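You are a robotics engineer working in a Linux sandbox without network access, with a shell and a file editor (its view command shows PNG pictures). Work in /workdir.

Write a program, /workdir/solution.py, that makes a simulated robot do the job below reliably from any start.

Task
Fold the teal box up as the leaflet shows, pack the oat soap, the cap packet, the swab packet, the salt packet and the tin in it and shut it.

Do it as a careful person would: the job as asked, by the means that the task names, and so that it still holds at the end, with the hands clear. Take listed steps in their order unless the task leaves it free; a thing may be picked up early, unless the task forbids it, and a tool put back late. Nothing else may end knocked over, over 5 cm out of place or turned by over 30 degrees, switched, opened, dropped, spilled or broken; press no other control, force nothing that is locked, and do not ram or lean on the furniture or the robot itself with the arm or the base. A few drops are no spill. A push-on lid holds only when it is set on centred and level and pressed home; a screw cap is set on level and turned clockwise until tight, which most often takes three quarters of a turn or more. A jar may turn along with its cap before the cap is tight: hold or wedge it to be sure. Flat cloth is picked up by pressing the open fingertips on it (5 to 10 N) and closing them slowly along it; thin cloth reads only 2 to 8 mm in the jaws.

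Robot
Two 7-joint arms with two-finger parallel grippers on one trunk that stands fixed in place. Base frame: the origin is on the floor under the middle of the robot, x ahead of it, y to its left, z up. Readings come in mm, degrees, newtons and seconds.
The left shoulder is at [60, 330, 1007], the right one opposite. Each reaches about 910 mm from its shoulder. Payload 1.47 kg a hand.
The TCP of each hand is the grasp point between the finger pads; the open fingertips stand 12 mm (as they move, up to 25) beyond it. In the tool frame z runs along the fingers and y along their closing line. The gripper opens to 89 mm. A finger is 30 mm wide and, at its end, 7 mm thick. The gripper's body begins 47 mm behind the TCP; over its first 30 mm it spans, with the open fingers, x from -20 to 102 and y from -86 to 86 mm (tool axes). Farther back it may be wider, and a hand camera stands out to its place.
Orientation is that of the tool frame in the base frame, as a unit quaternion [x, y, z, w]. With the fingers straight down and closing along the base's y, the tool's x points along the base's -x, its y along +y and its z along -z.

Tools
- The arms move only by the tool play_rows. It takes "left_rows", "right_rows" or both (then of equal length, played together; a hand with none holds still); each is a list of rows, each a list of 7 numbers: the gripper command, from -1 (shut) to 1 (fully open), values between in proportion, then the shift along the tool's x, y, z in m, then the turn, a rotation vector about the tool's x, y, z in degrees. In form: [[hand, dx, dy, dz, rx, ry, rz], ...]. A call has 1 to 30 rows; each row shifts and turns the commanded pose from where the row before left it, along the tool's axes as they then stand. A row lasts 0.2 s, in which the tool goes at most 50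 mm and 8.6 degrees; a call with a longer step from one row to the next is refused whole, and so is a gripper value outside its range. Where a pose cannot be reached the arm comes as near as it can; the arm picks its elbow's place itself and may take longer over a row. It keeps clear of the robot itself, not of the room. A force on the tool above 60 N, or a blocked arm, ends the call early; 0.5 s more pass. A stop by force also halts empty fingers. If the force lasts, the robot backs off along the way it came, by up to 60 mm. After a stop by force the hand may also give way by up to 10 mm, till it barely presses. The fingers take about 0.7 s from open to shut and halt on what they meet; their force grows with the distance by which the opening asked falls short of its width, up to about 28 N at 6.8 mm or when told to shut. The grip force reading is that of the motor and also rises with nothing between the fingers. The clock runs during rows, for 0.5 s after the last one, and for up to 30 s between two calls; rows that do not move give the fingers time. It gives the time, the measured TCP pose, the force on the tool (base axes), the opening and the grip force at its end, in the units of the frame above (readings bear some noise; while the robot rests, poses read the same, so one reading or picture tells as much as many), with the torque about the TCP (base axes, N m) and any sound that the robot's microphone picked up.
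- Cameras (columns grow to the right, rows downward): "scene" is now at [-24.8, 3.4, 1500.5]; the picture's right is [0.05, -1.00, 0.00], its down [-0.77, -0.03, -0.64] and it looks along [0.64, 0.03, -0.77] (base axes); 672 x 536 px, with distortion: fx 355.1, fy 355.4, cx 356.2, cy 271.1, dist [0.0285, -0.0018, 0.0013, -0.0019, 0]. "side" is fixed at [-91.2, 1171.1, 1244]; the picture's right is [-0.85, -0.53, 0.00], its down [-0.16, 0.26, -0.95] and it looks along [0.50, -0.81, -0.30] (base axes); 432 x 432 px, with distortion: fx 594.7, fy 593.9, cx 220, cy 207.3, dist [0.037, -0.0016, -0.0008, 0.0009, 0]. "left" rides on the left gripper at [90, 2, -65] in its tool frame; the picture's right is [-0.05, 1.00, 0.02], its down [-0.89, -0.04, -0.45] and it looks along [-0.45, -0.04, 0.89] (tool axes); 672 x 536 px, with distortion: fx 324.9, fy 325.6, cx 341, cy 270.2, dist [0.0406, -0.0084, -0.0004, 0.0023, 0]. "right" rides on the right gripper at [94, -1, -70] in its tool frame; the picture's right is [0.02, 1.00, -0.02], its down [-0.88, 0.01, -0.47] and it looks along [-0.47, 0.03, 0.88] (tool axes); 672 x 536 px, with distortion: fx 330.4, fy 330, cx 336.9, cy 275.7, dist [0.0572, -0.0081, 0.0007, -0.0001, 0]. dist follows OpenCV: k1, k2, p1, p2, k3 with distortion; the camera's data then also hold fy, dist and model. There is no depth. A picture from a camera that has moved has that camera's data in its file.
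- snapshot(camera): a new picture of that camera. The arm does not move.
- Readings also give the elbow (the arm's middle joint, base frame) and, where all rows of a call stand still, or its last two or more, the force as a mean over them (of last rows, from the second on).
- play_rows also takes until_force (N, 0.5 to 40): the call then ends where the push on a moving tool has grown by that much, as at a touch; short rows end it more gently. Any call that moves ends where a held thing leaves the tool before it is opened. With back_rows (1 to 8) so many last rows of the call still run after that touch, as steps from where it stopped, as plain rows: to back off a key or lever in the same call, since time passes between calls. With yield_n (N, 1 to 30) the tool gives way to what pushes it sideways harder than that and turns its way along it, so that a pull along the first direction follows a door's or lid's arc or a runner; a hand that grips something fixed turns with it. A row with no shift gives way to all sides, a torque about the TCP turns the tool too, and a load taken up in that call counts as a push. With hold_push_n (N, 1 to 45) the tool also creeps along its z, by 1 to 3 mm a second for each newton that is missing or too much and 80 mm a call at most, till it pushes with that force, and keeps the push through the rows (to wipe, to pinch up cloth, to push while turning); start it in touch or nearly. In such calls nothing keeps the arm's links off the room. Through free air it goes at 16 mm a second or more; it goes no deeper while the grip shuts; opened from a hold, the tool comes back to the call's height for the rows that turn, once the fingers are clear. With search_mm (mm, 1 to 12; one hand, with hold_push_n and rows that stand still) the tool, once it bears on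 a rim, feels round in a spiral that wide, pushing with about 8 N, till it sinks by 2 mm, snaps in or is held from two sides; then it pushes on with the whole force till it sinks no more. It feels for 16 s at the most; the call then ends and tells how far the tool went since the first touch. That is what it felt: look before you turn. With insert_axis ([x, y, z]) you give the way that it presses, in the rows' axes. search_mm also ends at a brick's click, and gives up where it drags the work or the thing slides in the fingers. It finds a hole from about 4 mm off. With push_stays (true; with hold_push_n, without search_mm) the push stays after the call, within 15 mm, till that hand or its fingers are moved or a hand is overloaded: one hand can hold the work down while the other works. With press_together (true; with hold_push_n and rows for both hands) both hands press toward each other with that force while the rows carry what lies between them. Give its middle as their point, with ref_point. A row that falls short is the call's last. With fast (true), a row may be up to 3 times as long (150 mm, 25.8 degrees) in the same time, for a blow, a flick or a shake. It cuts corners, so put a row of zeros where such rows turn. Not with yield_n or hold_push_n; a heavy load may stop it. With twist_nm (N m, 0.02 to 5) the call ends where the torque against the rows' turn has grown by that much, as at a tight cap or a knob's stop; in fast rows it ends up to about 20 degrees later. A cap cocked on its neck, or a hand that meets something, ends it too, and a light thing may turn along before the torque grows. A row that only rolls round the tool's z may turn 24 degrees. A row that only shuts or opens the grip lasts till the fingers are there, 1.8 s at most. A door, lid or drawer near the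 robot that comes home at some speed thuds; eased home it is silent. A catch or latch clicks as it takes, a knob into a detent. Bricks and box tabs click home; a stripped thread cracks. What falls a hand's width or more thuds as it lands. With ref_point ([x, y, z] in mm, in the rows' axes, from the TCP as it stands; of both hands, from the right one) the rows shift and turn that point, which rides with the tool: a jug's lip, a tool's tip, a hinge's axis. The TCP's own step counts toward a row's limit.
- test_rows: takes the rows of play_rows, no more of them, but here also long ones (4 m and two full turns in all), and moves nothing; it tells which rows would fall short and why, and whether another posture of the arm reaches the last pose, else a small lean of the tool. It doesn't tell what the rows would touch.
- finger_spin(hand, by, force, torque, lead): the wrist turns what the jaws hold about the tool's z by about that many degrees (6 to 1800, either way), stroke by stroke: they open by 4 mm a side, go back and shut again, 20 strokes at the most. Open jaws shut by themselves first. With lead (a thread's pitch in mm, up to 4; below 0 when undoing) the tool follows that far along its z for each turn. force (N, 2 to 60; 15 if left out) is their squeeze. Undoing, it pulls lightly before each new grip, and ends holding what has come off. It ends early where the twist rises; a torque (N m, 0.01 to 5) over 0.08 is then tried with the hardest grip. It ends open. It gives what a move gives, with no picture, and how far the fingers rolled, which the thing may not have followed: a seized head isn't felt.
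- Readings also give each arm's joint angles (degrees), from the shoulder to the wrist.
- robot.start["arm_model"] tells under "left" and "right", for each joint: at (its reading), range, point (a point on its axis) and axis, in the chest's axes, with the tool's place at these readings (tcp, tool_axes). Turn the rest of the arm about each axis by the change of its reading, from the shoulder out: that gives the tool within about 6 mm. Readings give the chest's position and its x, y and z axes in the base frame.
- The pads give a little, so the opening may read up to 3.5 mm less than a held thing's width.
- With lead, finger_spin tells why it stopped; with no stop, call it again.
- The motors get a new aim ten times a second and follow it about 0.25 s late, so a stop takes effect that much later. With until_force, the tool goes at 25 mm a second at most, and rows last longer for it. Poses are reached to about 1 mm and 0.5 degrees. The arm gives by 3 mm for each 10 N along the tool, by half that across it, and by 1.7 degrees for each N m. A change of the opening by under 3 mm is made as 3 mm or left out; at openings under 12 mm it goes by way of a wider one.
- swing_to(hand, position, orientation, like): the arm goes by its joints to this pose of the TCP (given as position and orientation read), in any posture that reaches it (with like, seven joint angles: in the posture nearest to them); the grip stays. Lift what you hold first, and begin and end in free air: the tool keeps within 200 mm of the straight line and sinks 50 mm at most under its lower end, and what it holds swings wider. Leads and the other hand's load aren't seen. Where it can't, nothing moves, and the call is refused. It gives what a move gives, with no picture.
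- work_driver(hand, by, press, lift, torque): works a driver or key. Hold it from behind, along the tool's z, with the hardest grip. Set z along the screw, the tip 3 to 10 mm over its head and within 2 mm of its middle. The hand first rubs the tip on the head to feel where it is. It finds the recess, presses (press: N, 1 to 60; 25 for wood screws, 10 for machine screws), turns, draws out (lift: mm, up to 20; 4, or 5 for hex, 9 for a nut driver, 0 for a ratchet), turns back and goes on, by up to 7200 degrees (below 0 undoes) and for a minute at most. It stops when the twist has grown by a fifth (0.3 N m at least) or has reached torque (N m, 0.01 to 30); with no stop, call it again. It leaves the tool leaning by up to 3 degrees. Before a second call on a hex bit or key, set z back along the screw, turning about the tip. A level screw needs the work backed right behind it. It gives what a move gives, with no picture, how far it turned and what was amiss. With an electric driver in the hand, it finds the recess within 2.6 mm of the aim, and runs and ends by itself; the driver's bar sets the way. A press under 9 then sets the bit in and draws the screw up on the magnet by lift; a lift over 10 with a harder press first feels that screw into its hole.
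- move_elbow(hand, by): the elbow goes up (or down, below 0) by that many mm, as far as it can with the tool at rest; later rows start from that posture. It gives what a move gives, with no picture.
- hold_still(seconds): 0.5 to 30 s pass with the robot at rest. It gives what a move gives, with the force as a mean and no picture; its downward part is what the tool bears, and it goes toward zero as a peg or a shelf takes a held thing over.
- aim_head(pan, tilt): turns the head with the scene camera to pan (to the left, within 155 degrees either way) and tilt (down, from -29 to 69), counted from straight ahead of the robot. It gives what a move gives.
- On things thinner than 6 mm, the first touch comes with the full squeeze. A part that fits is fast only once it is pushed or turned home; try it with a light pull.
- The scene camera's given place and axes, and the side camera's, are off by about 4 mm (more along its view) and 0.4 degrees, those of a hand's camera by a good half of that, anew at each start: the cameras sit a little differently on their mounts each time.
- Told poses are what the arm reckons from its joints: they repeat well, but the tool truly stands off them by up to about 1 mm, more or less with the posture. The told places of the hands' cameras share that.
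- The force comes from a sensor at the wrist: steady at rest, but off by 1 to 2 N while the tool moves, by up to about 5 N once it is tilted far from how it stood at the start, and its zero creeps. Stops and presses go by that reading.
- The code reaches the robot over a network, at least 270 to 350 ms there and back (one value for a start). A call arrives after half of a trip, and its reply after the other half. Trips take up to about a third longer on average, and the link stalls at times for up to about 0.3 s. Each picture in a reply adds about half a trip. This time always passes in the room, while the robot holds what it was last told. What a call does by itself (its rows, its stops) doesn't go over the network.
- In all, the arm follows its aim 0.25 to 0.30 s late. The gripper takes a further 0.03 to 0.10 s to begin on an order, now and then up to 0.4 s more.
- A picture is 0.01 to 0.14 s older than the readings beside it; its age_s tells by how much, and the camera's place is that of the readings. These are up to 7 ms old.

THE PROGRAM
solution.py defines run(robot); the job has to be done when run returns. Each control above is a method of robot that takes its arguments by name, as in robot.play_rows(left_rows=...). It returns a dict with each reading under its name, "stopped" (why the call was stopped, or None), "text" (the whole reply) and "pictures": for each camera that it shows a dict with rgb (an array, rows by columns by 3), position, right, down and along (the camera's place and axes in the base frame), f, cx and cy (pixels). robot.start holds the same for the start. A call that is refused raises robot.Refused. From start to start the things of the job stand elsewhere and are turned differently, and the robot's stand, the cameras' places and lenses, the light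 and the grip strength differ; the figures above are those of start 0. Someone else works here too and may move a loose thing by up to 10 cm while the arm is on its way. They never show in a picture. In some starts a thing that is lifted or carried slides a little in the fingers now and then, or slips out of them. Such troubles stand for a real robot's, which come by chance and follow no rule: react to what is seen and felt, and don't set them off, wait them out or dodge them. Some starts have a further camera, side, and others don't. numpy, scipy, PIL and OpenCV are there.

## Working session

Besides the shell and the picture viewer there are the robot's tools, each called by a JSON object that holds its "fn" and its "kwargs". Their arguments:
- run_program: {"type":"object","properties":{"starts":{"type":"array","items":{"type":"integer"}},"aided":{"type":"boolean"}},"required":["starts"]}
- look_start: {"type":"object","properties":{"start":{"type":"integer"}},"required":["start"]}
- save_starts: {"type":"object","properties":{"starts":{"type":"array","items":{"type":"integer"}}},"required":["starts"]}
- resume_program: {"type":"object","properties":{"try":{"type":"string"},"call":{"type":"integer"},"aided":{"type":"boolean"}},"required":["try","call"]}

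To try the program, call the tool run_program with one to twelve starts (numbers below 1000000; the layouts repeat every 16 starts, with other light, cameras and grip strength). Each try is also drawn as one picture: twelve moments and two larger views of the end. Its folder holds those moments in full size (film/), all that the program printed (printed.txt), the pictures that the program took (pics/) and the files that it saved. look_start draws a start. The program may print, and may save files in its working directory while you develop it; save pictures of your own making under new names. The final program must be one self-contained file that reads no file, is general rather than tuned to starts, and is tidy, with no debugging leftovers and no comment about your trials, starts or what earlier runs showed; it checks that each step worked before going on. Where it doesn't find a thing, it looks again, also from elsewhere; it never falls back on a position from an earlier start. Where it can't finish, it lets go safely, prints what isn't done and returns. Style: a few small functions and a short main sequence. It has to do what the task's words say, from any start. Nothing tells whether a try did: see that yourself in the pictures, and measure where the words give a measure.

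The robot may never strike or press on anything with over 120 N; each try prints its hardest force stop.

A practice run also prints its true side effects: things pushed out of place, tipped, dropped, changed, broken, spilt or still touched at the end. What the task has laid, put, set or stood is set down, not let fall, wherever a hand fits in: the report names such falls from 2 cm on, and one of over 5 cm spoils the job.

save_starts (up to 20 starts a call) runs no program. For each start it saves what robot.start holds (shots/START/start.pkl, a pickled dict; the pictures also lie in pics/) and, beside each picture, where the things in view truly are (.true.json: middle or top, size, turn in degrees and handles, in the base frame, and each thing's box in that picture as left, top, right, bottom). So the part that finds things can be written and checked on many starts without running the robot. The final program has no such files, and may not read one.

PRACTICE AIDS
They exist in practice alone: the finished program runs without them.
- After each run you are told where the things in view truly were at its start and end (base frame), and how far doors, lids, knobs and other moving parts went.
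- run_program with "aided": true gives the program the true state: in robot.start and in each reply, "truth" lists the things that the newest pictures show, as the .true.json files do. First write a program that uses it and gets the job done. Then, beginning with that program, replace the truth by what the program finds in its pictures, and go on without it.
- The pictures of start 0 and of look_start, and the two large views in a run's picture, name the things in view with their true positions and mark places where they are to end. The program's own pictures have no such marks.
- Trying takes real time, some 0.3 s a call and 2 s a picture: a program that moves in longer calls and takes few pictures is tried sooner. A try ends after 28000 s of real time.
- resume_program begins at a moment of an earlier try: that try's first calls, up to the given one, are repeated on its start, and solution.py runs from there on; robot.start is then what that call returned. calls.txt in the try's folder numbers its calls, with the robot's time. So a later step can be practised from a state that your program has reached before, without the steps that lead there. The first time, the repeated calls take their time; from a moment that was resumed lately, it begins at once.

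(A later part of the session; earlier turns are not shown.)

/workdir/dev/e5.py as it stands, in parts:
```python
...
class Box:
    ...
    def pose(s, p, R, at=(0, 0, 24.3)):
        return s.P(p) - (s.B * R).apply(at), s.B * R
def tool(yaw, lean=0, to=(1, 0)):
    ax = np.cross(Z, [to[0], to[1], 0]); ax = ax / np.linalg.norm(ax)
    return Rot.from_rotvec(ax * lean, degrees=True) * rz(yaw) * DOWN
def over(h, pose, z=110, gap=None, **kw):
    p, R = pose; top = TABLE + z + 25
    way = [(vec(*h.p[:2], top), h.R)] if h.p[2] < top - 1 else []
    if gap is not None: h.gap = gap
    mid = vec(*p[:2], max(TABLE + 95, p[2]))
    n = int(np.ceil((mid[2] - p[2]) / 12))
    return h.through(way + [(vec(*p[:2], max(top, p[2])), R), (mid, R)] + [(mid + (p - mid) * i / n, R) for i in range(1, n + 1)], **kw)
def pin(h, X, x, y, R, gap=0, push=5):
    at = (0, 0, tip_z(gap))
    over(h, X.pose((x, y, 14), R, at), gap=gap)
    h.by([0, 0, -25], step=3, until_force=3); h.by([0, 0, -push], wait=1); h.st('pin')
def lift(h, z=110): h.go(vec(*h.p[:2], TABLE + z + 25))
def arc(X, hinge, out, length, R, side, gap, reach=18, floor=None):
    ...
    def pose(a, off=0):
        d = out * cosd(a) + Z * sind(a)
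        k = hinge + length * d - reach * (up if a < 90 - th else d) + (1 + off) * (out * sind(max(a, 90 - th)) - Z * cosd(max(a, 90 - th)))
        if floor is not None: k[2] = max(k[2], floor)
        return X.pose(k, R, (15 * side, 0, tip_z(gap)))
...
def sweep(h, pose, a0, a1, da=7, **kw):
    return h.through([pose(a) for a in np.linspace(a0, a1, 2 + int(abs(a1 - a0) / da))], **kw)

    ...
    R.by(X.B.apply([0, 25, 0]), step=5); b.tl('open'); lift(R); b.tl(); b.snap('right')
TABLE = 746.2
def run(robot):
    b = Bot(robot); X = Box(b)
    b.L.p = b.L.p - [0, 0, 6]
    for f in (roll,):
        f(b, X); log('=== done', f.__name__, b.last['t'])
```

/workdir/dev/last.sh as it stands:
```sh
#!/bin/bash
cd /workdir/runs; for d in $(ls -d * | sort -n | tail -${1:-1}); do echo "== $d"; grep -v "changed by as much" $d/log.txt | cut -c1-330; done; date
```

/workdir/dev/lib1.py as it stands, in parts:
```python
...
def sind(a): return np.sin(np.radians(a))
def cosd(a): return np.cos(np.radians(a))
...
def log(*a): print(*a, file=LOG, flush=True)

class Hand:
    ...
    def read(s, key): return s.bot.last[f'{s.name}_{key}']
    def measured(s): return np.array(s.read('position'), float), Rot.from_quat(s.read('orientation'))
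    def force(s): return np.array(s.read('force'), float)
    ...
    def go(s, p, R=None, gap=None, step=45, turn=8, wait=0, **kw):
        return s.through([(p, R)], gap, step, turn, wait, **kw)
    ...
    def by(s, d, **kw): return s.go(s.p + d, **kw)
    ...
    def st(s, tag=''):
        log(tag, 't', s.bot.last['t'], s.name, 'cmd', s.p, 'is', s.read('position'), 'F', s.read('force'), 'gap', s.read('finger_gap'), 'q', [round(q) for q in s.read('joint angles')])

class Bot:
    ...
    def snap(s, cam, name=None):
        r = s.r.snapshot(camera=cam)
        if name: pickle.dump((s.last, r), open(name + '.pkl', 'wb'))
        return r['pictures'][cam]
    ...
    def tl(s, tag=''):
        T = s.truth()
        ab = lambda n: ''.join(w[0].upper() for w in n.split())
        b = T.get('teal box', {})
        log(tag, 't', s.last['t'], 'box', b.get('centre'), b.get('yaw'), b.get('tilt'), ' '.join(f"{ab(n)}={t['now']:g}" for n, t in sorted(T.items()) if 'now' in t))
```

```bash
cd /workdir; grep -v "changed by as much" runs/008_*/log.txt | cut -c1-200 | head -30; sed -n 20,36p runs/008_start12/calls.txt
```

```text
pin t 16.5 left cmd [433.9  59.2 762.5] is [433.9, 58.7, 766.1] F [-2.6, 1.3, 7.7] gap 70.8 q [23, 19, 12, 130, -8, 31, 44]
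 t 16.5 box [436.0, -2.0, 747.0] 2.0 0 BW=-0 FW=0 LBE=0 LLW=0 LS=0 L=0 RBE=0 RLW=0 RS=0
drag t 19.0 left cmd [416.9  59.2 762.5] is [419.8, 58.5, 766.4] F [2.9, -0.1, 5.9] gap 70.4 q [24, 18, 12, 133, -8, 30, 47]
 t 19.0 box [424.0, -3.0, 747.0] 3.0 0 BW=0 FW=0 LBE=0 LLW=0 LS=0 L=-0 RBE=0 RLW=0 RS=0
=== done start 20.5
pin t 28.6 right cmd [528.2 -33.6 767.9] is [528.6, -33.2, 772.0] F [-2.7, -1.6, 8.0] gap 0.0 q [20, 29, 9, 115, 18, 30, 11]
 t 28.6 box [424.0, -2.0, 747.0] 3.0 0 BW=0 FW=0 IW=-0 LBE=0 LLW=0 RBE=0 RFE=0 RS=-0 WT=-0
 t 32.4 left cmd [268.7  43.6 730. ] is [269.3, 44.5, 729.7] F [0.3, 0.3, -0.2] gap 30.0 q [-33, -46, 115, 161, -11, -2, 103]
 t 38.3 left cmd [381.8  47.6 933.9] is [381.7, 47.8, 933.9] F [-1.1, -0.7, -0.4] gap 30.0 q [-6, -32, 57, 153, -16, 21, 68]
rolled t 38.3 box [467.0, -1.0, 823.0] 5.0 59 BW=19 FW=2.4 IW=-0 LBE=0 LS=6.8 RBE=0 RFE=3.1 RS=57.5 WT=-0
down t 46.1 box [429.0, 1.0, 768.0] 2.0 15 BW=5.1 FW=0.9 IW=-0 LBE=0 LS=1.3 RBE=0 RFE=1.3 RS=14.7 WT=-0
free t 48.4 box [426.0, 0.0, 747.0] 1.0 0 BW=1.9 FW=-0.1 LBE=0.8 LFE=-0 LLW=-0 LS=0.8 RBE=0 RFE=1.2 RS=21.6
pin t 58.9 left cmd [390.7  62.6 769.2] is [390.8, 62.2, 774.5] F [-4.1, 3.4, 14.2] gap 0.0 q [8, 12, 29, 145, 21, 17, 107]
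 t 60.9 right cmd [581.  -21.3 776.3] is [579.8, -20.7, 776.2] F [-0.1, -0.2, 0.4] gap 30.0 q [26, 46, 4, 80, 2, 63, 27]
 t 63.2 right cmd [553.5 -21.8 798.3] is [555.7, -21.8, 800.5] F [3.2, -0.6, 2.4] gap 30.0 q [27, 39, 4, 88, 2, 62, 28]
 t 63.2 box [426.0, -1.0, 747.0] 1.0 0 BW=1.9 FW=0 LBE=0.8 LLW=-0 LS=0.8 L=-2 RBE=0 RFE=1.2 RS=58.3
 t 67.1 right cmd [499.9 -22.7 791.4] is [501.0, -22.8, 793.9] F [4.1, -0.2, 2.1] gap 30.0 q [28, 32, 6, 102, 3, 55, 30]
 t 67.1 box [426.0, -1.0, 747.0] 1.0 0 BW=1.6 FW=-0 LBE=0.8 LS=0.8 L=-2 RBE=-4.2 RFE=-4.2 RS=140 WT=-0
 t 73.5 box [426.0, -2.0, 747.0] 1.0 0 BW=1.5 FW=-0 LBE=0.8 LLW=-0 LS=0.8 L=-2 RBE=-1.1 RFE=-1 RS=76.5
pin t 86.4 right cmd [456.4 -59.4 769.6] is [456.9, -59.1, 775.2] F [-3.8, -2.1, 12.0] gap 0.0 q [31, 18, 1, 132, 30, 26, 94]
 t 92.3 left cmd [344.   28.6 780.8] is [343.1, 27.5, 782.0] F [-1.2, 0.8, 3.7] gap 30.0 q [-46, -33, 105, 155, -22, 1, 89]
 t 92.3 box [427.0, 0.0, 747.0] 0.0 0 BW=1.3 FW=0 IW=0 LBE=-3.2 LFE=-3.2 LS=139.3 RFE=-1 RS=76.4 WT=-0
 t 98.2 box [427.0, 0.0, 747.0] 0.0 0 BW=1.3 FW=0 IW=0 LBE=-1.4 LFE=-1 LS=75.9 RFE=-1 RS=76.4 WT=-0
=== done sides 98.2
 t 106.8 left cmd [373.   98.6 795.3] is [372.5, 99.0, 795.6] F [-0.2, 0.9, 0.0] gap 0.0 q [-8, 5, 44, 146, -7, 31, 132]
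 t 106.8 box [427.0, 0.0, 747.0] 0.0 0 BW=1.3 FW=0 IW=0 LBE=93.7 LFE=-1 LS=87.1 RFE=-1 RS=76.4 WT=-0
 t 110.0 left cmd [366.   67.4 795.3] is [365.2, 67.1, 795.3] F [0.4, 0.3, -0.1] gap 0.0 q [-4, 8, 44, 142, -11, 32, 139]
 t 110.0 box [427.0, 0.0, 747.0] 0.0 0 BW=1.3 FW=0 IW=0 LBE=146.3 LFE=-1 LS=72.1 RFE=-1 RS=76.4 WT=-0
 t 112.3 left cmd [353.   56.7 795.3] is [352.8, 56.6, 795.1] F [0.6, 0.2, 0.0] gap 0.0 q [-3, 8, 45, 143, -10, 32, 141]
 t 112.3 box [427.0, 0.0, 747.0] 0.0 0 BW=1.3 FW=0 IW=0 LBE=163.4 LFE=-1 LS=64.3 RFE=-1 RS=76.4 WT=-0
20 46.1 s play_rows
21 48.4 s play_rows
22 50.7 s play_rows
23 55.6 s play_rows
24 57.6 s play_rows
25 58.9 s play_rows
26 60.9 s play_rows
27 63.2 s play_rows
28 67.1 s play_rows
29 67.4 s snapshot
30 67.8 s snapshot
31 71.5 s play_rows
32 73.5 s play_rows
33 78.4 s play_rows
34 83.1 s play_rows
35 85.1 s play_rows
36 86.4 s play_rows
```

```bash
cd /workdir; python3 - <<'E'
s=open('dev/e5.py').read()
j=s.index('TABLE = 746.2')
s=s[:j]+'''TABLE = 746.2
def run(robot):
    b = Bot(robot); X = Box(b); L, R = b.L, b.R
    far = arc(X, (83.4, -25), (1, 0), 53, tool(180, 10, (1, 0)), -1, 0, reach=12, floor=3)
    over(R, far(55, 6), gap=0)
    for a in (143, 143, 143, 150, 156, 162, 168, 174, 180):
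        sweep(R, far, 70, a, 10, wait=2); R.st(str(a)); b.tl()
        if a > 160: b.snap('right')
        sweep(R, far, a, 65, 12); b.tl('rest')
'''
open('dev/e6.py','w').write(s)
E
cat dev/lib1.py dev/e6.py > solution.py
```

```text
(no output)
```

{"fn": "resume_program", "kwargs": {"try": "008_start12", "call": 32, "aided": true}}

```text
start 12: the program ran to its end; ended at 134 s after 23 calls; force stops 0; side effects: guest box is still touched; picture: runs/017_start12/film.png
truly, at the start (base frame, mm): teal box middle [436.0, -2.0, 747.0], turned 2.0 degrees; oat soap middle [665.0, -271.0, 756.0], turned 60.0 degrees; teal box inside top [436.0, -1.0, 748.0], turned 2.0 degrees; cap packet middle [547.0, 392.0, 755.0], turned 48.0 degrees; swab packet middle [532.0, -316.0, 755.0], turned 29.0 degrees; salt packet middle [751.0, -38.0, 755.0], turned 144.0 degrees; tin middle [474.0, 375.0, 755.0], turned 161.0 degrees; teal box inner wall middle [440.0, -175.0, 747.0], turned to -0.0 degrees (shut 90.0, open 0.0); teal box right front ear middle [549.0, -113.0, 747.0], turned to -0.0 degrees (shut 90.0, open 0.0); teal box wall top middle [440.0, -146.0, 747.0], turned to -0.0 degrees (shut 90.0, open 0.0); teal box front wall middle [439.0, -116.0, 747.0], turned to -0.0 degrees (shut 90.0, open 0.0); teal box lid middle [430.0, 222.0, 747.0], turned to 0.0 degrees (shut 90.0, open 0.0); teal box back wall middle [433.0, 112.0, 747.0], turned to -0.0 degrees (shut 90.0, open 0.0); teal box left lid wing middle [328.0, 224.0, 747.0], turned to 0.0 degrees (shut 90.0, open 0.0); teal box right lid wing middle [531.0, 229.0, 747.0], turned to 0.0 degrees (shut 90.0, open 0.0); teal box right side middle [546.0, 1.0, 747.0], turned to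 -0.0 degrees (shut 90.0, open 0.0)
truly, at the end (base frame, mm): teal box middle [427.0, -2.0, 747.0], turned 0.0 degrees; oat soap middle [665.0, -271.0, 756.0], turned 60.0 degrees; teal box inside top [427.0, -1.0, 748.0], turned 0.0 degrees; cap packet middle [547.0, 392.0, 755.0], turned 48.0 degrees; swab packet middle [532.0, -316.0, 755.0], turned 29.0 degrees; salt packet middle [751.0, -38.0, 755.0], turned 144.0 degrees; tin middle [474.0, 379.0, 755.0], turned 161.0 degrees; teal box right side middle [507.0, -2.0, 774.0], turned to 97.0 degrees (shut 90.0, open 0.0); teal box back wall middle [427.0, 112.0, 747.0], turned to 1.5 degrees (shut 90.0, open 0.0); teal box right front ear middle [527.0, -108.0, 776.0], turned to -41.9 degrees (shut 90.0, open 0.0); teal box left back ear middle [316.0, 111.0, 747.0], turned to 0.8 degrees (shut 90.0, open 0.0); teal box left side middle [317.0, -3.0, 747.0], turned to 0.7 degrees (shut 90.0, open 0.0); teal box right back ear middle [527.0, 104.0, 776.0], turned to -43.8 degrees (shut 90.0, open 0.0); teal box front wall middle [428.0, -116.0, 747.0], turned to -0.0 degrees (shut 90.0, open 0.0); teal box lid middle [426.0, 222.0, 747.0], turned to -2.0 degrees (shut 90.0, open 0.0); teal box left lid wing middle [325.0, 226.0, 747.0], turned to -0.0 degrees (shut 90.0, open 0.0)
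truly, parts that move: teal box inner wall turns from 90 (shut) to 0 (open) degrees: -0 at the start, -0 to -0 on the way, -0 at the end; teal box right front ear turns from 90 (shut) to 0 (open) degrees: -0 at the start, -77.4 to 3.1 on the way, -41.9 at the end; teal box wall top turns from 90 (shut) to 0 (open) degrees: -0 at the start, -0 to -0 on the way, -0 at the end; teal box front wall turns from 90 (shut) to 0 (open) degrees: -0 at the start, -0.1 to 2.4 on the way, -0 at the end; teal box lid turns from 90 (shut) to 0 (open) degrees: 0 at the start, -2 to 0 on the way, -2 at the end; teal box back wall turns from 90 (shut) to 0 (open) degrees: -0 at the start, -0 to 19 on the way, 1.5 at the end; teal box left lid wing turns from 90 (shut) to 0 (open) degrees: 0 at the start, 0 to 0 on the way, -0 at the end; teal box right lid wing turns from 90 (shut) to 0 (open) degrees: 0 at the start, 0 to 0 on the way, 0 at the end
```

```bash
cd /workdir; dev/last.sh
```

```text
== 017_start12
143 t 79.5 right cmd [496.7 -23.8 793.8] is [498.2, -22.8, 795.9] F [3.5, 0.1, 1.9] gap 0.0 q [28, 31, 6, 103, 3, 54, 30]
 t 79.5 box [427.0, -2.0, 747.0] 1.0 0 BW=1.5 FW=-0 LBE=0.8 LS=0.8 L=-2 RBE=-4.6 RFE=-4.6 RS=140.2 WT=-0
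rest t 82.2 box [427.0, -2.0, 747.0] 1.0 0 BW=1.5 FW=-0 LBE=0.8 LLW=-0 LS=0.8 L=-2 RBE=-1.4 RFE=-0.8 RS=79.5
143 t 85.3 right cmd [496.7 -23.8 793.8] is [498.3, -23.0, 796.1] F [3.1, -0.1, 2.1] gap 0.0 q [28, 31, 6, 103, 3, 54, 30]
 t 85.3 box [427.0, -2.0, 747.0] 1.0 0 BW=1.5 FW=-0 LBE=0.8 LS=0.8 L=-2 RBE=-4 RFE=-4 RS=139.8 WT=-0
rest t 87.8 box [427.0, -2.0, 747.0] 0.0 0 BW=1.5 FW=-0 LBE=0.8 LLW=-0 LS=0.8 L=-2 RBE=-1.4 RFE=-0.9 RS=81
143 t 90.9 right cmd [496.7 -23.8 793.8] is [498.3, -23.4, 795.9] F [3.2, 0.0, 2.0] gap 0.0 q [28, 31, 6, 103, 3, 54, 30]
 t 90.9 box [427.0, -2.0, 747.0] 0.0 0 BW=1.5 FW=-0 LBE=0.8 LS=0.8 L=-2 RBE=-4.4 RFE=-4.3 RS=140 WT=-0
rest t 93.4 box [427.0, -2.0, 747.0] 0.0 0 BW=1.5 FW=-0 LBE=0.8 LLW=-0 LS=0.8 L=-2 RBE=-1.4 RFE=-0.8 RS=81.9
150 t 96.6 right cmd [493.8 -23.8 789.7] is [496.2, -23.3, 793.6] F [3.5, -0.8, 4.0] gap 0.0 q [28, 31, 6, 104, 3, 54, 31]
 t 96.6 box [427.0, -2.0, 747.0] 0.0 0 BW=1.5 FW=-0 LBE=0.8 LS=0.8 L=-2 RBE=-11.9 RFE=-11.9 RS=144.2 WT=-0
rest t 99.3 box [427.0, -2.0, 747.0] 0.0 0 BW=1.5 FW=-0 LBE=0.8 LLW=-0 LS=0.8 L=-2 RBE=-1.4 RFE=-0.7 RS=83.8
156 t 102.6 right cmd [491.8 -23.9 785.9] is [495.1, -23.3, 792.0] F [2.7, -1.7, 7.3] gap 0.0 q [28, 31, 6, 104, 3, 54, 31]
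 t 102.6 box [427.0, -2.0, 747.0] 0.0 0 BW=1.5 FW=-0 LBE=0.8 LS=0.8 L=-2 RBE=-18.7 RFE=-18.7 RS=147 WT=-0
rest t 105.3 box [427.0, -2.0, 747.0] 0.0 0 BW=1.5 FW=-0 LBE=0.8 LLW=-0 LS=0.8 L=-2 RBE=-7.2 RFE=-7.3 RS=85.6
162 t 108.8 right cmd [490.1 -23.9 781.9] is [493.2, -23.4, 789.1] F [1.9, -2.6, 10.3] gap 0.0 q [28, 31, 6, 104, 3, 53, 31]
 t 108.8 box [427.0, -2.0, 747.0] 0.0 0 BW=1.5 FW=-0 LBE=0.8 LS=0.8 L=-2 RBE=-30.1 RFE=-30.1 RS=151.6 WT=-0
rest t 112.2 box [427.0, -2.0, 747.0] 0.0 0 BW=1.5 FW=-0 LBE=0.8 LLW=-0 LS=0.7 L=-2 RBE=-18.4 RFE=-18.4 RS=88.6
168 t 115.6 right cmd [488.9 -23.9 777.8] is [491.9, -23.0, 784.5] F [0.3, -3.2, 9.9] gap 0.0 q [28, 31, 6, 105, 3, 53, 31]
 t 115.6 box [427.0, -2.0, 747.0] 0.0 0 BW=1.5 FW=-0 LBE=0.8 LS=0.7 L=-2 RBE=-55.5 RFE=-55.6 RS=158.3 WT=-0
rest t 119.0 box [427.0, -2.0, 747.0] 0.0 0 BW=1.5 FW=-0 LBE=0.8 LLW=-0 LS=0.7 L=-2 RBE=-34.8 RFE=-34.3 RS=92.3
174 t 122.6 right cmd [488.1 -23.9 773.6] is [490.3, -22.8, 780.6] F [-1.3, -3.8, 13.1] gap 0.0 q [28, 32, 7, 105, 3, 52, 31]
 t 122.6 box [427.0, -2.0, 747.0] 0.0 0 BW=1.5 FW=-0 LBE=0.8 LS=0.7 L=-2 RBE=-79.1 RFE=-74.4 RS=163.6 WT=-0
rest t 126.2 box [427.0, -2.0, 747.0] 0.0 0 BW=1.5 FW=-0 LBE=0.8 LLW=-0 LS=0.7 L=-2 RBE=-40.5 RFE=-39.1 RS=95.2
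180 t 130.0 right cmd [487.8 -23.9 771.3] is [490.1, -22.7, 780.5] F [-1.5, -3.5, 15.2] gap 0.0 q [28, 32, 7, 105, 3, 52, 31]
 t 130.0 box [427.0, -2.0, 747.0] 0.0 0 BW=1.5 FW=-0 LBE=0.8 LS=0.7 L=-2 RBE=-82 RFE=-76.3 RS=164.3 WT=-0
rest t 133.6 box [427.0, -2.0, 747.0] 0.0 0 BW=1.5 FW=-0 LBE=0.8 LLW=-0 LS=0.7 L=-2 RBE=-43.8 RFE=-41.9 RS=97
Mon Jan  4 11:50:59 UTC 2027
```

```bash
cd /workdir
for r in 003 004 005; do echo "=== $r"; sed -n '/^def run/,$p' runs/${r}_*/solution.py | cut -c1-200; (cat runs/${r}_*/log.txt 2>/dev/null || cat runs/${r}_*/printed.txt) | cut -c1-150 | head -24; done
```

```text
=== 003
def run(robot):
    b = Bot(robot)
    z7 = lambda h, n=1: [[b.grip[h], 0, 0, 0, 0, 0, 0]] * n
    c = np.array([583, 25, 745.]); B = rz(27)
    Rt = ry(27) * DOWN
    k = 0
    for (x, y, h) in [(0, 80, 380), (0, -110, 220), (0, 70, 220), (0, 250, 220), (-80, -130, 130), (-90, 130, 130), (-80, 290, 130)]:
        cam = c + B.apply([x, y, h])
        R = B * Rt
        b.move('left', cam - R.apply([90, 2, -65]), R); st(b, 'left', 'moved')
        log(cam - R.apply([90, 2, -65]))
        b.last = robot.play_rows(left_rows=z7('left', 3)); st(b, 'left', 'zero')
        b.snap('left', f'top{k}'); k += 1
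    # press on the table
    b.move('left', [560, 420, 900], rz(90) * DOWN, grip=-1)
    b.move('left', [560, 420, 790]); st(b, 'left')
    b.move('left', [560, 420, 750], step=3, until_force=3); st(b, 'left', 'touch'); log(b.last['text'])
    for i in range(2):
        b.last = robot.play_rows(left_rows=z7('left', 3)); st(b, 'left', 'zero')
    for i in range(4):
        b.last = robot.play_rows(left_rows=[[-1, 0, 0, .001, 0, 0, 0]] + z7('left', 3)); st(b, 'left', 'down1')
    for i in range(2):
        b.last = robot.play_rows(left_rows=z7('left', 3)); st(b, 'left', 'zero')
    b.last = robot.play_rows(right_rows=z7('right', 3)); st(b, 'left', 'other zero')
    b.last = robot.hold_still(seconds=2); st(b, 'left', 'hold')
    for i in range(6):
        b.last = robot.play_rows(left_rows=[[-1, 0, 0, -.001, 0, 0, 0]] + z7('left', 3)); st(b, 'left', 'up1')
    for g in (-.75, -.5, 0, .5, 1):
        b.move('left', [560, 420, 780]); 
        b.move('left', [560, 420, 780], grip=g); b.last = robot.play_rows(left_rows=z7('left', 3))
        b.move('left', [560, 420, 750], step=2, until_force=3); st(b, 'left', 'touch')
        b.last = robot.play_rows(left_rows=z7('left', 3)); st(b, 'left', 'zero')
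    b.move('left', [560, 420, 900])
    # look at the left gripper with the right camera
    b.move('left', [500, 100, 1000], rz(0) * DOWN)
    b.last = robot.swing_to(hand='right', position=[500, -300, 1000], orientation=list((rz(90) * DOWN).as_quat()), like=[20, 0, 0, 110, 0, 70, -60]); st(b, 'right')
    R = rx(63) * rz(90) * DOWN
    for d, z in ((380, 1080), (200, 1020)):
        b.move('right', np.array([500, 100 - d - 30, z]) - R.apply([94, -1, -70]), R); st(b, 'right')
        for yaw in (0, 90, 180, 270) if d > 300 else (270, 180, 90, 0):
            b.move('left', [500, 100, 1000], rz(yaw) * DOWN)
            for g in (1, -1):
                b.grip['left'] = g
                b.last = robot.play_rows(left_rows=z7('left', 5)); st(b, 'left')
                r = robot.snapshot(camera='right')
                pickle.dump((b.last, r), open(f'grip_{d}_{yaw}_{g}.pkl', 'wb'))
moved t 1.9 left [593.1, 117.0, 1024.6] F [-0.2, 0.4, -1.1] T [-0.04, 0.07, 0.02] gap 88.8 0.1 q [29.8, 50.3, -44.0, 40.5, 47.5, 120.4, -145.5] 
[ 592.7  117.5 1026.2]
zero t 3.4 left [592.7, 117.1, 1026.5] F [-0.2, -0.4, -0.1] T [0.08, 0.02, -0.02] gap 88.8 0.1 q [29.7, 50.2, -43.9, 40.4, 47.5, 120.4, -145.4] 
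moved t 5.6 left [609.4, 82.6, 991.9] F [0.2, 0.0, 0.0] T [0.04, 0.07, -0.02] gap 88.8 0.1 q [22.9, 60.2, -33.8, 23.9, 47.6, 120.3, -137.1] 
[679.  -51.8 866.2]
zero t 7.1 left [609.3, 82.7, 991.9] F [0.0, 0.0, -0.1] T [0.02, 0.05, -0.01] gap 88.8 0.1 q [22.9, 60.2, -33.8, 23.9, 47.6, 120.3, -137.1] 
moved t 9.1 left [596.5, 107.9, 866.9] F [0.3, -0.1, 0.2] T [0.04, 0.06, -0.03] gap 88.8 0.0 q [37.0, 50.8, -38.0, 66.8, 42.4, 96.1, -154.0] 
[597.3 108.6 866.2]
zero t 10.6 left [596.5, 108.1, 866.5] F [-0.1, -0.5, -0.1] T [0.09, 0.03, -0.03] gap 88.8 0.1 q [37.1, 50.8, -38.1, 66.9, 42.3, 96.1, -153.9] 
moved t 12.9 left [515.3, 268.1, 864.6] F [-0.1, -0.5, -0.4] T [0.08, 0.07, -0.04] gap 88.8 0.1 q [41.7, 32.3, -48.8, 101.5, 32.7, 85.7, -172.0] 
[515.6 269.  866.2]
zero t 14.3 left [515.2, 268.8, 864.7] F [0.2, -0.4, -0.3] T [0.07, 0.09, -0.04] gap 88.8 0.2 q [41.8, 32.4, -48.8, 101.5, 32.5, 85.7, -171.9] 
moved t 17.6 left [602.8, -48.4, 788.1] F [-0.1, -0.4, -0.3] T [0.07, 0.04, -0.03] gap 88.8 0.1 q [31.1, 80.3, -27.2, 19.8, 47.3, 99.6, -130.3] 
[ 616.8 -105.9  776.2]
zero t 19.3 left [602.6, -49.1, 789.4] F [0.0, -0.4, -0.2] T [0.07, 0.06, -0.03] gap 88.8 0.0 q [31.0, 80.5, -27.3, 19.3, 47.4, 99.9, -130.2] 
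moved t 22.2 left [489.5, 121.3, 775.6] F [0.0, 0.3, -0.1] T [-0.01, 0.05, 0.01] gap 88.8 0.0 q [52.8, 40.1, -41.6, 104.6, 44.7, 74.7, -163.6] 
[489.9 121.2 776.2]
zero t 23.7 left [489.5, 121.2, 775.6] F [-0.1, 0.3, 0.1] T [0.0, 0.01, 0.01] gap 88.8 0.1 q [52.8, 40.1, -41.6, 104.5, 44.6, 74.7, -163.6] 
moved t 25.8 left [426.1, 268.3, 777.4] F [0.4, 0.5, -0.4] T [-0.05, 0.12, 0.01] gap 88.8 0.0 q [47.6, 26.2, -46.7, 126.0, 33.7, 66.3, -175.5] 
[426.1 268.3 776.2]
zero t 27.2 left [426.4, 268.3, 777.3] F [0.0, -0.2, 0.0] T [0.06, 0.05, -0.02] gap 88.8 0.1 q [47.6, 26.4, -46.8, 125.8, 33.6, 66.5, -175.3] 
 t 31.9 left [560.2, 420.6, 789.8] F [0.3, -0.1, 0.5] T [0.01, 0.04, 0.01] gap 0.0 22.6 q [42.1, 38.0, -56.3, 116.8, 42.9, 48.7, -129.3] 
touch t 34.8 left [560.0, 420.0, 766.9] F [-0.5, 0.0, 0.5] T [0.01, -0.05, 0.01] gap 0.0 22.7 q [39.7, 39.9, -52.9, 116.9, 45.1, 46.2, -130.7] stopped
t: 34.8
=== 004
def run(robot):
    b = Bot(robot); L, R = b.L, b.R
    c = vec(583, 25, 743); B = rz(27.2)
    P = lambda x, y, z: c + B.apply([x, y, z])
    L.go(P(20, 60, 150), B * rz(200) * DOWN * rz(30), gap=0); L.st()
    RL = B * rx(-20) * rz(270) * DOWN
    L.go(P(20, 60, 45), RL); L.st()
    L.go(P(20, 60, 10), step=3, until_force=3); L.by([0, 0, -7], wait=2); L.st('hold')
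    RR = B * rz(90) * DOWN
    R.go(P(-160, -60, 150), RR, gap=0); R.st()
    R.go(P(-155, -60, 40)); R.st()
    R.go(P(-155, -60, 10), step=3, until_force=3); R.st('touch')
    z0 = R.p[2] - 743
    R.go(P(-155, -60, z0 + .3), wait=2); R.st()
    b.snap('right', 'a0')
    R.go(P(-130, -60, z0 + .3), step=1.5, until_force=3); R.st('edge'); b.tl()
    x0 = B.inv().apply(R.p - c)[0]; log('x0', x0)
    r = -x0 - 6.5 - 83.4 - 1
    for a in (0, 3, 6, 10, 15, 20, 25, 30):
        R.go(P(-83.4 - 6.5 - r * cosd(a), -60, z0 + .3 + r * sind(a) * .9), step=2, wait=2); R.st(a); b.tl()
    b.snap('right', 'a1'); b.snap('scene')
    R.by(B.apply([-15, 0, 0]), wait=2); R.st('off'); b.tl()
 t 2.7 left cmd [487.7 145.  989.5] is [487.7, 145.0, 989.5] F [-0.4, 0.0, 0.4] gap 0.0 q [152, -100, -46, 107, -87, 135, -175]
 t 3.8 left cmd [493.6 141.3 974.3] is [493.6, 141.3, 974.3] F [0.5, 0.1, 0.2] gap 0.0 q [152, -103, -46, 109, -90, 134, -175]
hold t 12.1 left cmd [509.5 139.2 893.8] is [509.3, 138.8, 893.2] F [0.2, -0.2, -0.1] gap 0.0 q [143, -102, -62, 111, -90, 120, -175]
 t 15.9 right cmd [ 468.1 -101.5  893. ] is [467.9, -100.9, 892.6] F [0.2, 0.0, -0.2] gap 0.0 q [21, 5, 9, 124, -1, 51, 93]
 t 17.4 right cmd [472.6 -99.2 783. ] is [472.8, -99.0, 782.3] F [0.1, 0.3, 0.0] gap 0.0 q [22, 18, 8, 128, -4, 34, 96]
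   !! stopped in row 7 (right hand): the force on the tool changed by as much as was asked; the commanded pose now lies on the row's line, as far alon
touch t 19.7 right cmd [472.7 -98.7 766.9] is [472.7, -98.7, 766.9] F [0.0, 0.0, 0.1] gap 0.0 q [22, 20, 7, 128, -5, 32, 96]
 t 21.2 right cmd [472.6 -99.2 767.2] is [472.6, -99.8, 767.0] F [-0.1, 0.0, 0.1] gap 0.0 q [22, 20, 7, 128, -5, 32, 96]
   !! stopped in row 11 (right hand): the force on the tool changed by as much as was asked; the commanded pose now lies on the row's line, as far alo
edge t 24.7 right cmd [483.9 -93.3 768.4] is [483.9, -93.3, 768.4] F [0.1, 0.0, 1.4] gap 0.0 q [22, 22, 7, 125, -5, 33, 96]
 t 24.7 box [584.0, 25.0, 744.0] 27.0 0 BW=-0 FW=0 IW=-0 LBE=0 LFE=0 LS=-0 L=0 RBE=0 WT=-0
x0 -142.21584736421113
0 t 26.1 right cmd [484.8 -92.9 767.2] is [484.2, -93.2, 767.9] F [-2.4, -0.9, 4.3] gap 0.0 q [22, 22, 7, 125, -5, 34, 96]
 t 26.1 box [584.0, 25.0, 744.0] 27.0 0 BW=-0 FW=0 IW=-0 LBE=0 LFE=0 LS=-0 L=0 RBE=0 WT=-0
3 t 27.8 right cmd [484.9 -92.9 769.6] is [484.0, -93.3, 768.6] F [0.1, -0.1, 0.8] gap 0.0 q [22, 22, 7, 125, -5, 34, 96]
 t 27.8 box [584.0, 25.0, 744.0] 27.0 0 BW=-0 FW=0 IW=-0 LBE=0 LFE=0 LS=-0 L=0 RBE=0 WT=-0
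6 t 29.4 right cmd [485.1 -92.8 772. ] is [485.1, -93.3, 770.7] F [-0.1, 0.0, 0.1] gap 0.0 q [22, 22, 7, 125, -5, 34, 96]
 t 29.4 box [584.0, 25.0, 744.0] 27.0 0 BW=-0 FW=0 IW=-0 LBE=0 LFE=0 LS=-0 L=0 RBE=0 WT=-0
10 t 31.1 right cmd [485.5 -92.6 775.2] is [485.0, -93.5, 774.1] F [-0.1, 0.0, 0.0] gap 0.0 q [22, 21, 7, 125, -5, 34, 96]
 t 31.1 box [584.0, 25.0, 744.0] 27.0 0 BW=-0 FW=0 IW=-0 LBE=0 LFE=0 LS=-0 L=0 RBE=0 WT=-0
15 t 33.0 right cmd [486.4 -92.1 779.2] is [486.2, -92.5, 778.4] F [0.0, -0.1, 0.0] gap 0.0 q [22, 21, 7, 124, -5, 35, 96]
 t 33.0 box [584.0, 25.0, 744.0] 27.0 0 BW=-0 FW=0 IW=-0 LBE=0 LFE=0 LS=-0 L=0 RBE=0 WT=-0
20 t 34.9 right cmd [487.6 -91.5 783. ] is [487.3, -92.8, 781.6] F [0.1, 0.1, 0.0] gap 0.0 q [22, 21, 7, 124, -5, 36, 95]
 t 34.9 box [584.0, 25.0, 744.0] 27.0 0 BW=-0 FW=0 IW=-0 LBE=0 LFE=0 LS=-0 L=0 RBE=0 WT=-0
=== 005
def run(robot):
    b = Bot(robot); L, R = b.L, b.R
    c = vec(583, 25, 743); B = rz(27.2)
    P = lambda x, y, z: c + B.apply([x, y, z])
    L.home([450, 250, 980], 150); R.home([450, -250, 980], 180); L.st(); R.st()
    RL = B * rx(-20) * rz(180) * DOWN
    L.go(P(20, 65, 150), RL, gap=0); L.st()
    L.go(P(20, 65, 45), RL); L.st()
    L.go(P(20, 65, 10), step=3, until_force=3); L.by([0, 0, -7], wait=2); L.st('hold')
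    RR = B * ry(-3) * rz(90) * DOWN
    off = RR.apply([0, 44.4, 12]); log(B.inv().apply(off))
    T = lambda x, y, z: P(x, y, z) - off
    R.go(T(-145, -60, 120), RR, gap=89); R.st()
    R.go(T(-145, -60, 10)); R.st()
    R.go(T(-145, -60, -10), step=3, until_force=3); R.st('touch')
    z0 = R.p[2] + off[2] - 743; log(z0)
    R.go(T(-145, -60, z0 - .3), wait=2); R.st()
    for x in (-140, -138, -137, -136, -135, -134):
        R.go(T(x, -60, z0 - .3), wait=2); R.st(x); log(B.inv().apply(R.measured()[0] + off - c))
    b.snap('right', 'a0')
    r = 134 - 83.4
    for a in (0, 3, 6, 10, 15, 20, 25, 30):
        R.go(T(-83.4 - r * cosd(a), -60, z0 + r * sind(a) * .9), step=2, wait=2); R.st(a); b.tl()
    b.snap('right', 'a1'); b.snap('scene')
    R.by(B.apply([-15, 0, 0]), wait=2); R.st('off'); b.tl()
 t 9.5 left cmd [450.1 249.8 979.9] is [450.1, 249.8, 979.8] F [0.0, 0.2, 0.2] gap 88.8 q [12, -14, 0, 130, 0, 65, -18]
 t 9.5 right cmd [ 450.2 -249.9  980.1] is [450.2, -249.9, 980.1] F [-0.1, -0.1, 0.1] gap 88.8 q [13, -14, -1, 130, 0, 64, 12]
 t 12.1 left cmd [571.1  92.  893. ] is [572.0, 91.8, 893.1] F [-0.5, -0.2, 0.0] gap 0.0 q [16, 14, 6, 118, 21, 35, 33]
 t 13.5 left cmd [571.1  92.  788. ] is [571.7, 91.7, 789.0] F [-0.7, 0.0, 0.1] gap 0.0 q [15, 26, 9, 120, 26, 21, 26]
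   !! stopped in row 9 (left hand): the force on the tool changed by as much as was asked; the commanded pose now lies on the row's line, as far along
hold t 17.7 left cmd [571.9  92.6 762. ] is [572.2, 92.7, 767.9] F [-4.1, 1.6, 10.4] gap 0.0 q [14, 29, 10, 120, 28, 18, 24]
[-43.7   0.  -14.3]
 t 20.3 right cmd [520.3 -74.7 877.3] is [520.1, -74.1, 878.0] F [0.0, -0.1, 0.2] gap 88.8 q [21, 15, 8, 115, -3, 48, 94]
 t 21.8 right cmd [520.3 -74.7 767.3] is [520.8, -74.0, 768.0] F [0.1, 0.0, 0.1] gap 88.8 q [23, 27, 6, 118, -6, 32, 96]
   !! stopped in row 5 (right hand): the force on the tool changed by as much as was asked; the commanded pose now lies on the row's line, as far alon
touch t 23.7 right cmd [520.7 -74.5 757.3] is [520.7, -74.5, 757.3] F [-0.2, -0.3, 0.8] gap 88.8 q [23, 28, 6, 118, -6, 31, 96]
-0.007270874241612546
 t 25.1 right cmd [520.3 -74.7 757. ] is [520.8, -74.4, 757.4] F [-0.1, -0.3, 0.4] gap 88.8 q [23, 28, 6, 118, -6, 31, 96]
-140 t 26.6 right cmd [524.8 -72.4 757. ] is [524.9, -72.4, 757.2] F [-0.4, -0.9, 2.4] gap 88.8 q [23, 29, 6, 117, -6, 32, 96]
[-139.9  -60.1   -0.1]
-138 t 28.0 right cmd [526.6 -71.5 757. ] is [526.1, -71.7, 756.9] F [-1.5, -1.3, 3.4] gap 88.8 q [23, 29, 6, 116, -6, 32, 96]
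[-138.5  -60.    -0.4]
-137 t 29.5 right cmd [527.5 -71.  757. ] is [527.3, -70.8, 757.2] F [-0.9, -0.4, 1.2] gap 88.8 q [23, 29, 6, 116, -6, 32, 96]
[-137.   -59.7   -0.1]
-136 t 31.0 right cmd [528.3 -70.6 757. ] is [527.7, -70.7, 757.1] F [-2.6, -0.6, 2.7] gap 88.8 q [23, 29, 6, 116, -6, 32, 96]
[-136.6  -59.8   -0.2]
-135 t 32.5 right cmd [529.2 -70.1 757. ] is [528.9, -70.3, 758.3] F [-3.5, -1.0, 4.2] gap 89.3 q [23, 29, 6, 116, -6, 33, 96]
[-135.4  -60.     1. ]
-134 t 33.9 right cmd [530.1 -69.6 757. ] is [529.2, -70.0, 758.3] F [-3.4, -2.1, 5.0] gap 89.3 q [23, 30, 6, 115, -6, 33, 96]
```

```bash
cd /workdir; python3 - <<'E'
s=open('dev/e5.py').read()
j=s.index('TABLE = 746.2')
s=s[:j]+'''TABLE = 746.2
def run(robot):
    b = Bot(robot); X = Box(b); L, R = b.L, b.R
    for lean, dz in ((2, 0), (2, -1), (10, -.3)):
        Rt = tool(90, lean, (0, 1)); at = (-15, 0, 24.3)
        T = lambda y, z: X.pose((0, y, z), Rt, at)
        where = lambda: X.B.inv().apply(R.measured()[0] + R.measured()[1].apply(at) - X.c)
        over(R, T(-204, 10), gap=0)
        R.by([0, 0, -20], step=2, until_force=3); z0 = where()[2] + dz; log('lean', lean, 'z0', z0)
        for y in (-200, -198.5, -197.5, -196.5, -195.5, -194.5):
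            R.go(*T(y, z0), wait=2); log(y, where(), R.force())
        for a in (2, 5, 10, 15):
            R.go(*T(-88.3 - 106 * cosd(a), z0 + 106 * sind(a)), step=2, wait=2); log(a, where(), R.force()); b.tl()
        R.by([0, -20, 0]); b.tl('off')
'''
open('dev/e6.py','w').write(s)
E
cat dev/lib1.py dev/e6.py > solution.py
```

```text
(no output)
```

{"fn": "resume_program", "kwargs": {"try": "008_start12", "call": 32, "aided": true}}

```text
start 12: the program ran to its end; ended at 146 s after 39 calls; force stops 0; side effects: guest box is still touched; picture: runs/018_start12/film.png
truly, at the start (base frame, mm): teal box middle [436.0, -2.0, 747.0], turned 2.0 degrees; oat soap middle [665.0, -271.0, 756.0], turned 60.0 degrees; teal box inside top [436.0, -1.0, 748.0], turned 2.0 degrees; cap packet middle [547.0, 392.0, 755.0], turned 48.0 degrees; swab packet middle [532.0, -316.0, 755.0], turned 29.0 degrees; salt packet middle [751.0, -38.0, 755.0], turned 144.0 degrees; tin middle [474.0, 375.0, 755.0], turned 161.0 degrees; teal box inner wall middle [440.0, -175.0, 747.0], turned to -0.0 degrees (shut 90.0, open 0.0); teal box right front ear middle [549.0, -113.0, 747.0], turned to -0.0 degrees (shut 90.0, open 0.0); teal box wall top middle [440.0, -146.0, 747.0], turned to -0.0 degrees (shut 90.0, open 0.0); teal box front wall middle [439.0, -116.0, 747.0], turned to -0.0 degrees (shut 90.0, open 0.0); teal box lid middle [430.0, 222.0, 747.0], turned to 0.0 degrees (shut 90.0, open 0.0); teal box back wall middle [433.0, 112.0, 747.0], turned to -0.0 degrees (shut 90.0, open 0.0); teal box left lid wing middle [328.0, 224.0, 747.0], turned to 0.0 degrees (shut 90.0, open 0.0); teal box right lid wing middle [531.0, 229.0, 747.0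], turned to 0.0 degrees (shut 90.0, open 0.0); teal box right side middle [546.0, 1.0, 747.0], turned to -0.0 degrees (shut 90.0, open 0.0)
truly, at the end (base frame, mm): teal box middle [427.0, 5.0, 747.0], turned 1.0 degrees; oat soap middle [665.0, -271.0, 756.0], turned 60.0 degrees; teal box inside top [427.0, 6.0, 748.0], turned 1.0 degrees; cap packet middle [547.0, 392.0, 755.0], turned 48.0 degrees; swab packet middle [532.0, -316.0, 755.0], turned 29.0 degrees; salt packet middle [751.0, -38.0, 755.0], turned 144.0 degrees; tin middle [474.0, 381.0, 755.0], turned 161.0 degrees; teal box back wall middle [426.0, 119.0, 748.0], turned to 1.9 degrees (shut 90.0, open 0.0); teal box inner wall middle [429.0, -168.0, 747.0], turned to 0.0 degrees (shut 90.0, open 0.0); teal box wall top middle [428.0, -139.0, 747.0], turned to 0.0 degrees (shut 90.0, open 0.0); teal box left back ear middle [315.0, 117.0, 747.0], turned to 0.8 degrees (shut 90.0, open 0.0); teal box left side middle [316.0, 4.0, 747.0], turned to 0.7 degrees (shut 90.0, open 0.0); teal box front wall middle [428.0, -110.0, 747.0], turned to 0.4 degrees (shut 90.0, open 0.0); teal box right side middle [517.0, 6.0, 773.0], turned to 76.4 degrees (shut 90.0, open 0.0); teal box right back ear middle [516.0, 119.0, 773.0], turned to -1.1 degrees (shut 90.0, open 0.0); teal box right front ear middle [518.0, -108.0, 773.0], turned to -1.0 degrees (shut 90.0, open 0.0)
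truly, parts that move: teal box inner wall turns from 90 (shut) to 0 (open) degrees: -0 at the start, -0 to -0 on the way, 0 at the end; teal box right front ear turns from 90 (shut) to 0 (open) degrees: -0 at the start, -1 to -0 on the way, -1 at the end; teal box wall top turns from 90 (shut) to 0 (open) degrees: -0 at the start, -0 to -0 on the way, 0 at the end; teal box front wall turns from 90 (shut) to 0 (open) degrees: -0 at the start, -0 to 0.5 on the way, 0.4 at the end; teal box lid turns from 90 (shut) to 0 (open) degrees: 0 at the start, -2 to 0 on the way, -2 at the end; teal box back wall turns from 90 (shut) to 0 (open) degrees: -0 at the start, -0 to 1.9 on the way, 1.9 at the end; teal box left lid wing turns from 90 (shut) to 0 (open) degrees: 0 at the start, 0 to 0 on the way, -0 at the end; teal box right lid wing turns from 90 (shut) to 0 (open) degrees: 0 at the start, 0 to 0 on the way, 0 at the end
```

```bash
cd /workdir; dev/last.sh | cut -c1-110
```

```text
== 018_start12
lean 2 z0 -0.734872007175909
-200 [  -0.3 -200.2   -0.8] [-0.2 -0.4  0.6]
-198.5 [  -0.1 -199.2   -1. ] [ 0.2 -1.5  0.4]
-197.5 [  -0.3 -198.4   -0.8] [ 0.  -0.9  0.2]
-196.5 [  -0.3 -196.8   -0.7] [ 0.  -1.2  0.4]
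-195.5 [  -0.2 -196.    -0.6] [ 0.2 -1.5  0.5]
-194.5 [  -0.1 -195.1   -0.9] [ 0.1 -0.3  0.2]
2 [  -0.4 -194.2    2.2] [0.2 0.  0.3]
 t 90.9 box [427.0, 3.0, 747.0] 1.0 0 BW=1.7 FW=-0 IW=0 LBE=0.8 LS=0.8 RBE=-1.1 RFE=-1 RS=76.4 WT=0
5 [  -0.3 -194.1    7.9] [-0.1 -0.1  0. ]
 t 92.8 box [427.0, 3.0, 747.0] 1.0 0 BW=1.7 FW=-0 IW=0 LBE=0.8 LS=0.8 RBE=-1.1 RFE=-1 RS=76.4 WT=0
10 [   0.  -193.    16.4] [ 0.  -0.2  0.1]
 t 95.0 box [427.0, 3.0, 747.0] 1.0 0 BW=1.7 FW=-0 IW=0 LBE=0.8 LS=0.8 RBE=-1.1 RFE=-1 RS=76.4 WT=0
15 [   0.  -191.4   25.3] [ 0.  -0.3  0.2]
 t 97.3 box [427.0, 3.0, 747.0] 1.0 0 BW=1.7 FW=-0 IW=0 LBE=0.8 LS=0.8 RBE=-1.1 RFE=-1 RS=76.4 WT=0
off t 98.4 box [427.0, 3.0, 747.0] 1.0 0 BW=1.7 FW=-0 IW=0 LBE=0.8 LS=0.8 RBE=-1.1 RFE=-1 RS=76.4 WT=0
lean 2 z0 -1.7549982751638709
-200 [   0.  -200.8   -1. ] [ 0.4 -1.7  2.7]
-198.5 [   0.2 -199.1   -1. ] [-0.3 -2.1  3.1]
-197.5 [  -0.1 -198.3   -1. ] [-0.2 -2.1  3.2]
-196.5 [   0.2 -196.7   -0.9] [-0.2 -2.1  3.5]
-195.5 [   0.  -196.    -0.9] [-0.1 -2.1  3.5]
-194.5 [   0.2 -195.3   -0.8] [-0.1 -2.   3.4]
2 [   0.2 -194.3    1.2] [ 0.  -0.2  0.1]
 t 113.9 box [427.0, 4.0, 747.0] 1.0 0 BW=1.8 FW=0.5 IW=0 LBE=0.8 LS=0.7 RBE=-1.1 RFE=-1 RS=76.4 WT=0
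5 [  -0.2 -194.1    6.6] [-0.1 -0.1  0. ]
 t 115.8 box [427.0, 4.0, 747.0] 1.0 0 BW=1.8 FW=0.5 IW=0 LBE=0.8 LS=0.7 RBE=-1.1 RFE=-1 RS=76.4 WT=0
10 [  -0.2 -193.2   16.2] [ 0.  -0.4  0.1]
 t 118.1 box [427.0, 4.0, 747.0] 1.0 0 BW=1.9 FW=0.5 IW=0 LBE=0.8 LS=0.7 RBE=-1.1 RFE=-1 RS=76.4 WT=0
15 [  -0.4 -191.1   24.7] [ 0.1 -0.3 -0.1]
 t 120.4 box [427.0, 4.0, 747.0] 1.0 0 BW=1.9 FW=0.5 IW=0 LBE=0.8 LS=0.7 RBE=-1.1 RFE=-1 RS=76.4 WT=0
off t 121.5 box [427.0, 4.0, 747.0] 1.0 0 BW=1.9 FW=0.5 IW=0 LBE=0.8 LS=0.7 RBE=-1.1 RFE=-1 RS=76.4 WT=0
lean 10 z0 -1.0164186580841943
-200 [   1.1 -200.1   -0.6] [-0.1 -0.2  0.1]
-198.5 [   1.  -198.2   -0.6] [ 0.  -0.2  0.2]
-197.5 [   1.1 -197.    -0.6] [-0.1 -0.1  0.1]
-196.5 [   0.8 -196.2   -1. ] [-0.1 -0.1  0.3]
-195.5 [   1.  -195.1   -0.8] [0.  0.  0.1]
-194.5 [   1.  -194.    -0.8] [-0.1 -0.4  0.2]
2 [   0.7 -194.3    2.3] [ 0.1 -0.2  0.1]
 t 138.2 box [427.0, 5.0, 747.0] 1.0 0 BW=1.9 FW=0.4 IW=0 LBE=0.8 LS=0.7 RBE=-1.1 RFE=-1 RS=76.4 WT=0
5 [   0.7 -193.6    8. ] [ 0.  -0.1  0. ]
 t 140.0 box [427.0, 5.0, 747.0] 1.0 0 BW=1.9 FW=0.4 IW=0 LBE=0.8 LS=0.7 RBE=-1.1 RFE=-1 RS=76.4 WT=0
10 [   0.6 -192.7   16.5] [0. 0. 0.]
 t 142.3 box [427.0, 5.0, 747.0] 1.0 0 BW=1.9 FW=0.4 IW=0 LBE=0.8 LS=0.7 RBE=-1.1 RFE=-1 RS=76.4 WT=0
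15 [   0.6 -190.9   26. ] [-0.1 -0.1  0. ]
 t 144.6 box [427.0, 5.0, 747.0] 1.0 0 BW=1.9 FW=0.4 IW=0 LBE=0.8 LS=0.7 RBE=-1.1 RFE=-1 RS=76.4 WT=0
off t 145.7 box [427.0, 5.0, 747.0] 1.0 0 BW=1.9 FW=0.4 IW=0 LBE=0.8 LS=0.7 RBE=-1.1 RFE=-1 RS=76.4 WT=0
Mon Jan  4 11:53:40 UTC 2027
```

```bash
cd /workdir; python3 - <<'E'
s=open('dev/e5.py').read()
j=s.index('TABLE = 746.2')
s=s[:j]+'''TABLE = 746.2
def run(robot):
    b = Bot(robot); X = Box(b); L, R = b.L, b.R
    L.st('old pin'); lift(L); pin(L, X, 0, 40, tool(180, 0, (0, 1)), 0, 8)
    for lean, dz in ((2, 0), ):
        Rt = tool(90, lean, (0, 1)); at = (-15, 0, 24.3)
        T = lambda y, z: X.pose((0, y, z), Rt, at)
        where = lambda: X.B.inv().apply(R.measured()[0] + R.measured()[1].apply(at) - X.c)
        over(R, T(-204, 10), gap=0)
        R.by([0, 0, -20], step=2, until_force=3); z0 = where()[2] + dz; log('lean', lean, 'z0', z0)
        for y in (-200, -198.5, -197.5, -196.5, -195.5):
            R.go(*T(y, z0)); log(y, where(), R.force(), L.force(), L.measured()[0])
        for a in (2, 5, 10, 15):
            R.go(*T(-88.3 - 106 * cosd(a), z0 + 106 * sind(a)), step=2); log(a, where(), R.force(), L.force()); b.tl()
        R.by([0, -20, 0]); b.tl('off')
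'''
open('dev/e6.py','w').write(s)
E
cat dev/lib1.py dev/e6.py > solution.py
```

```text
(no output)
```

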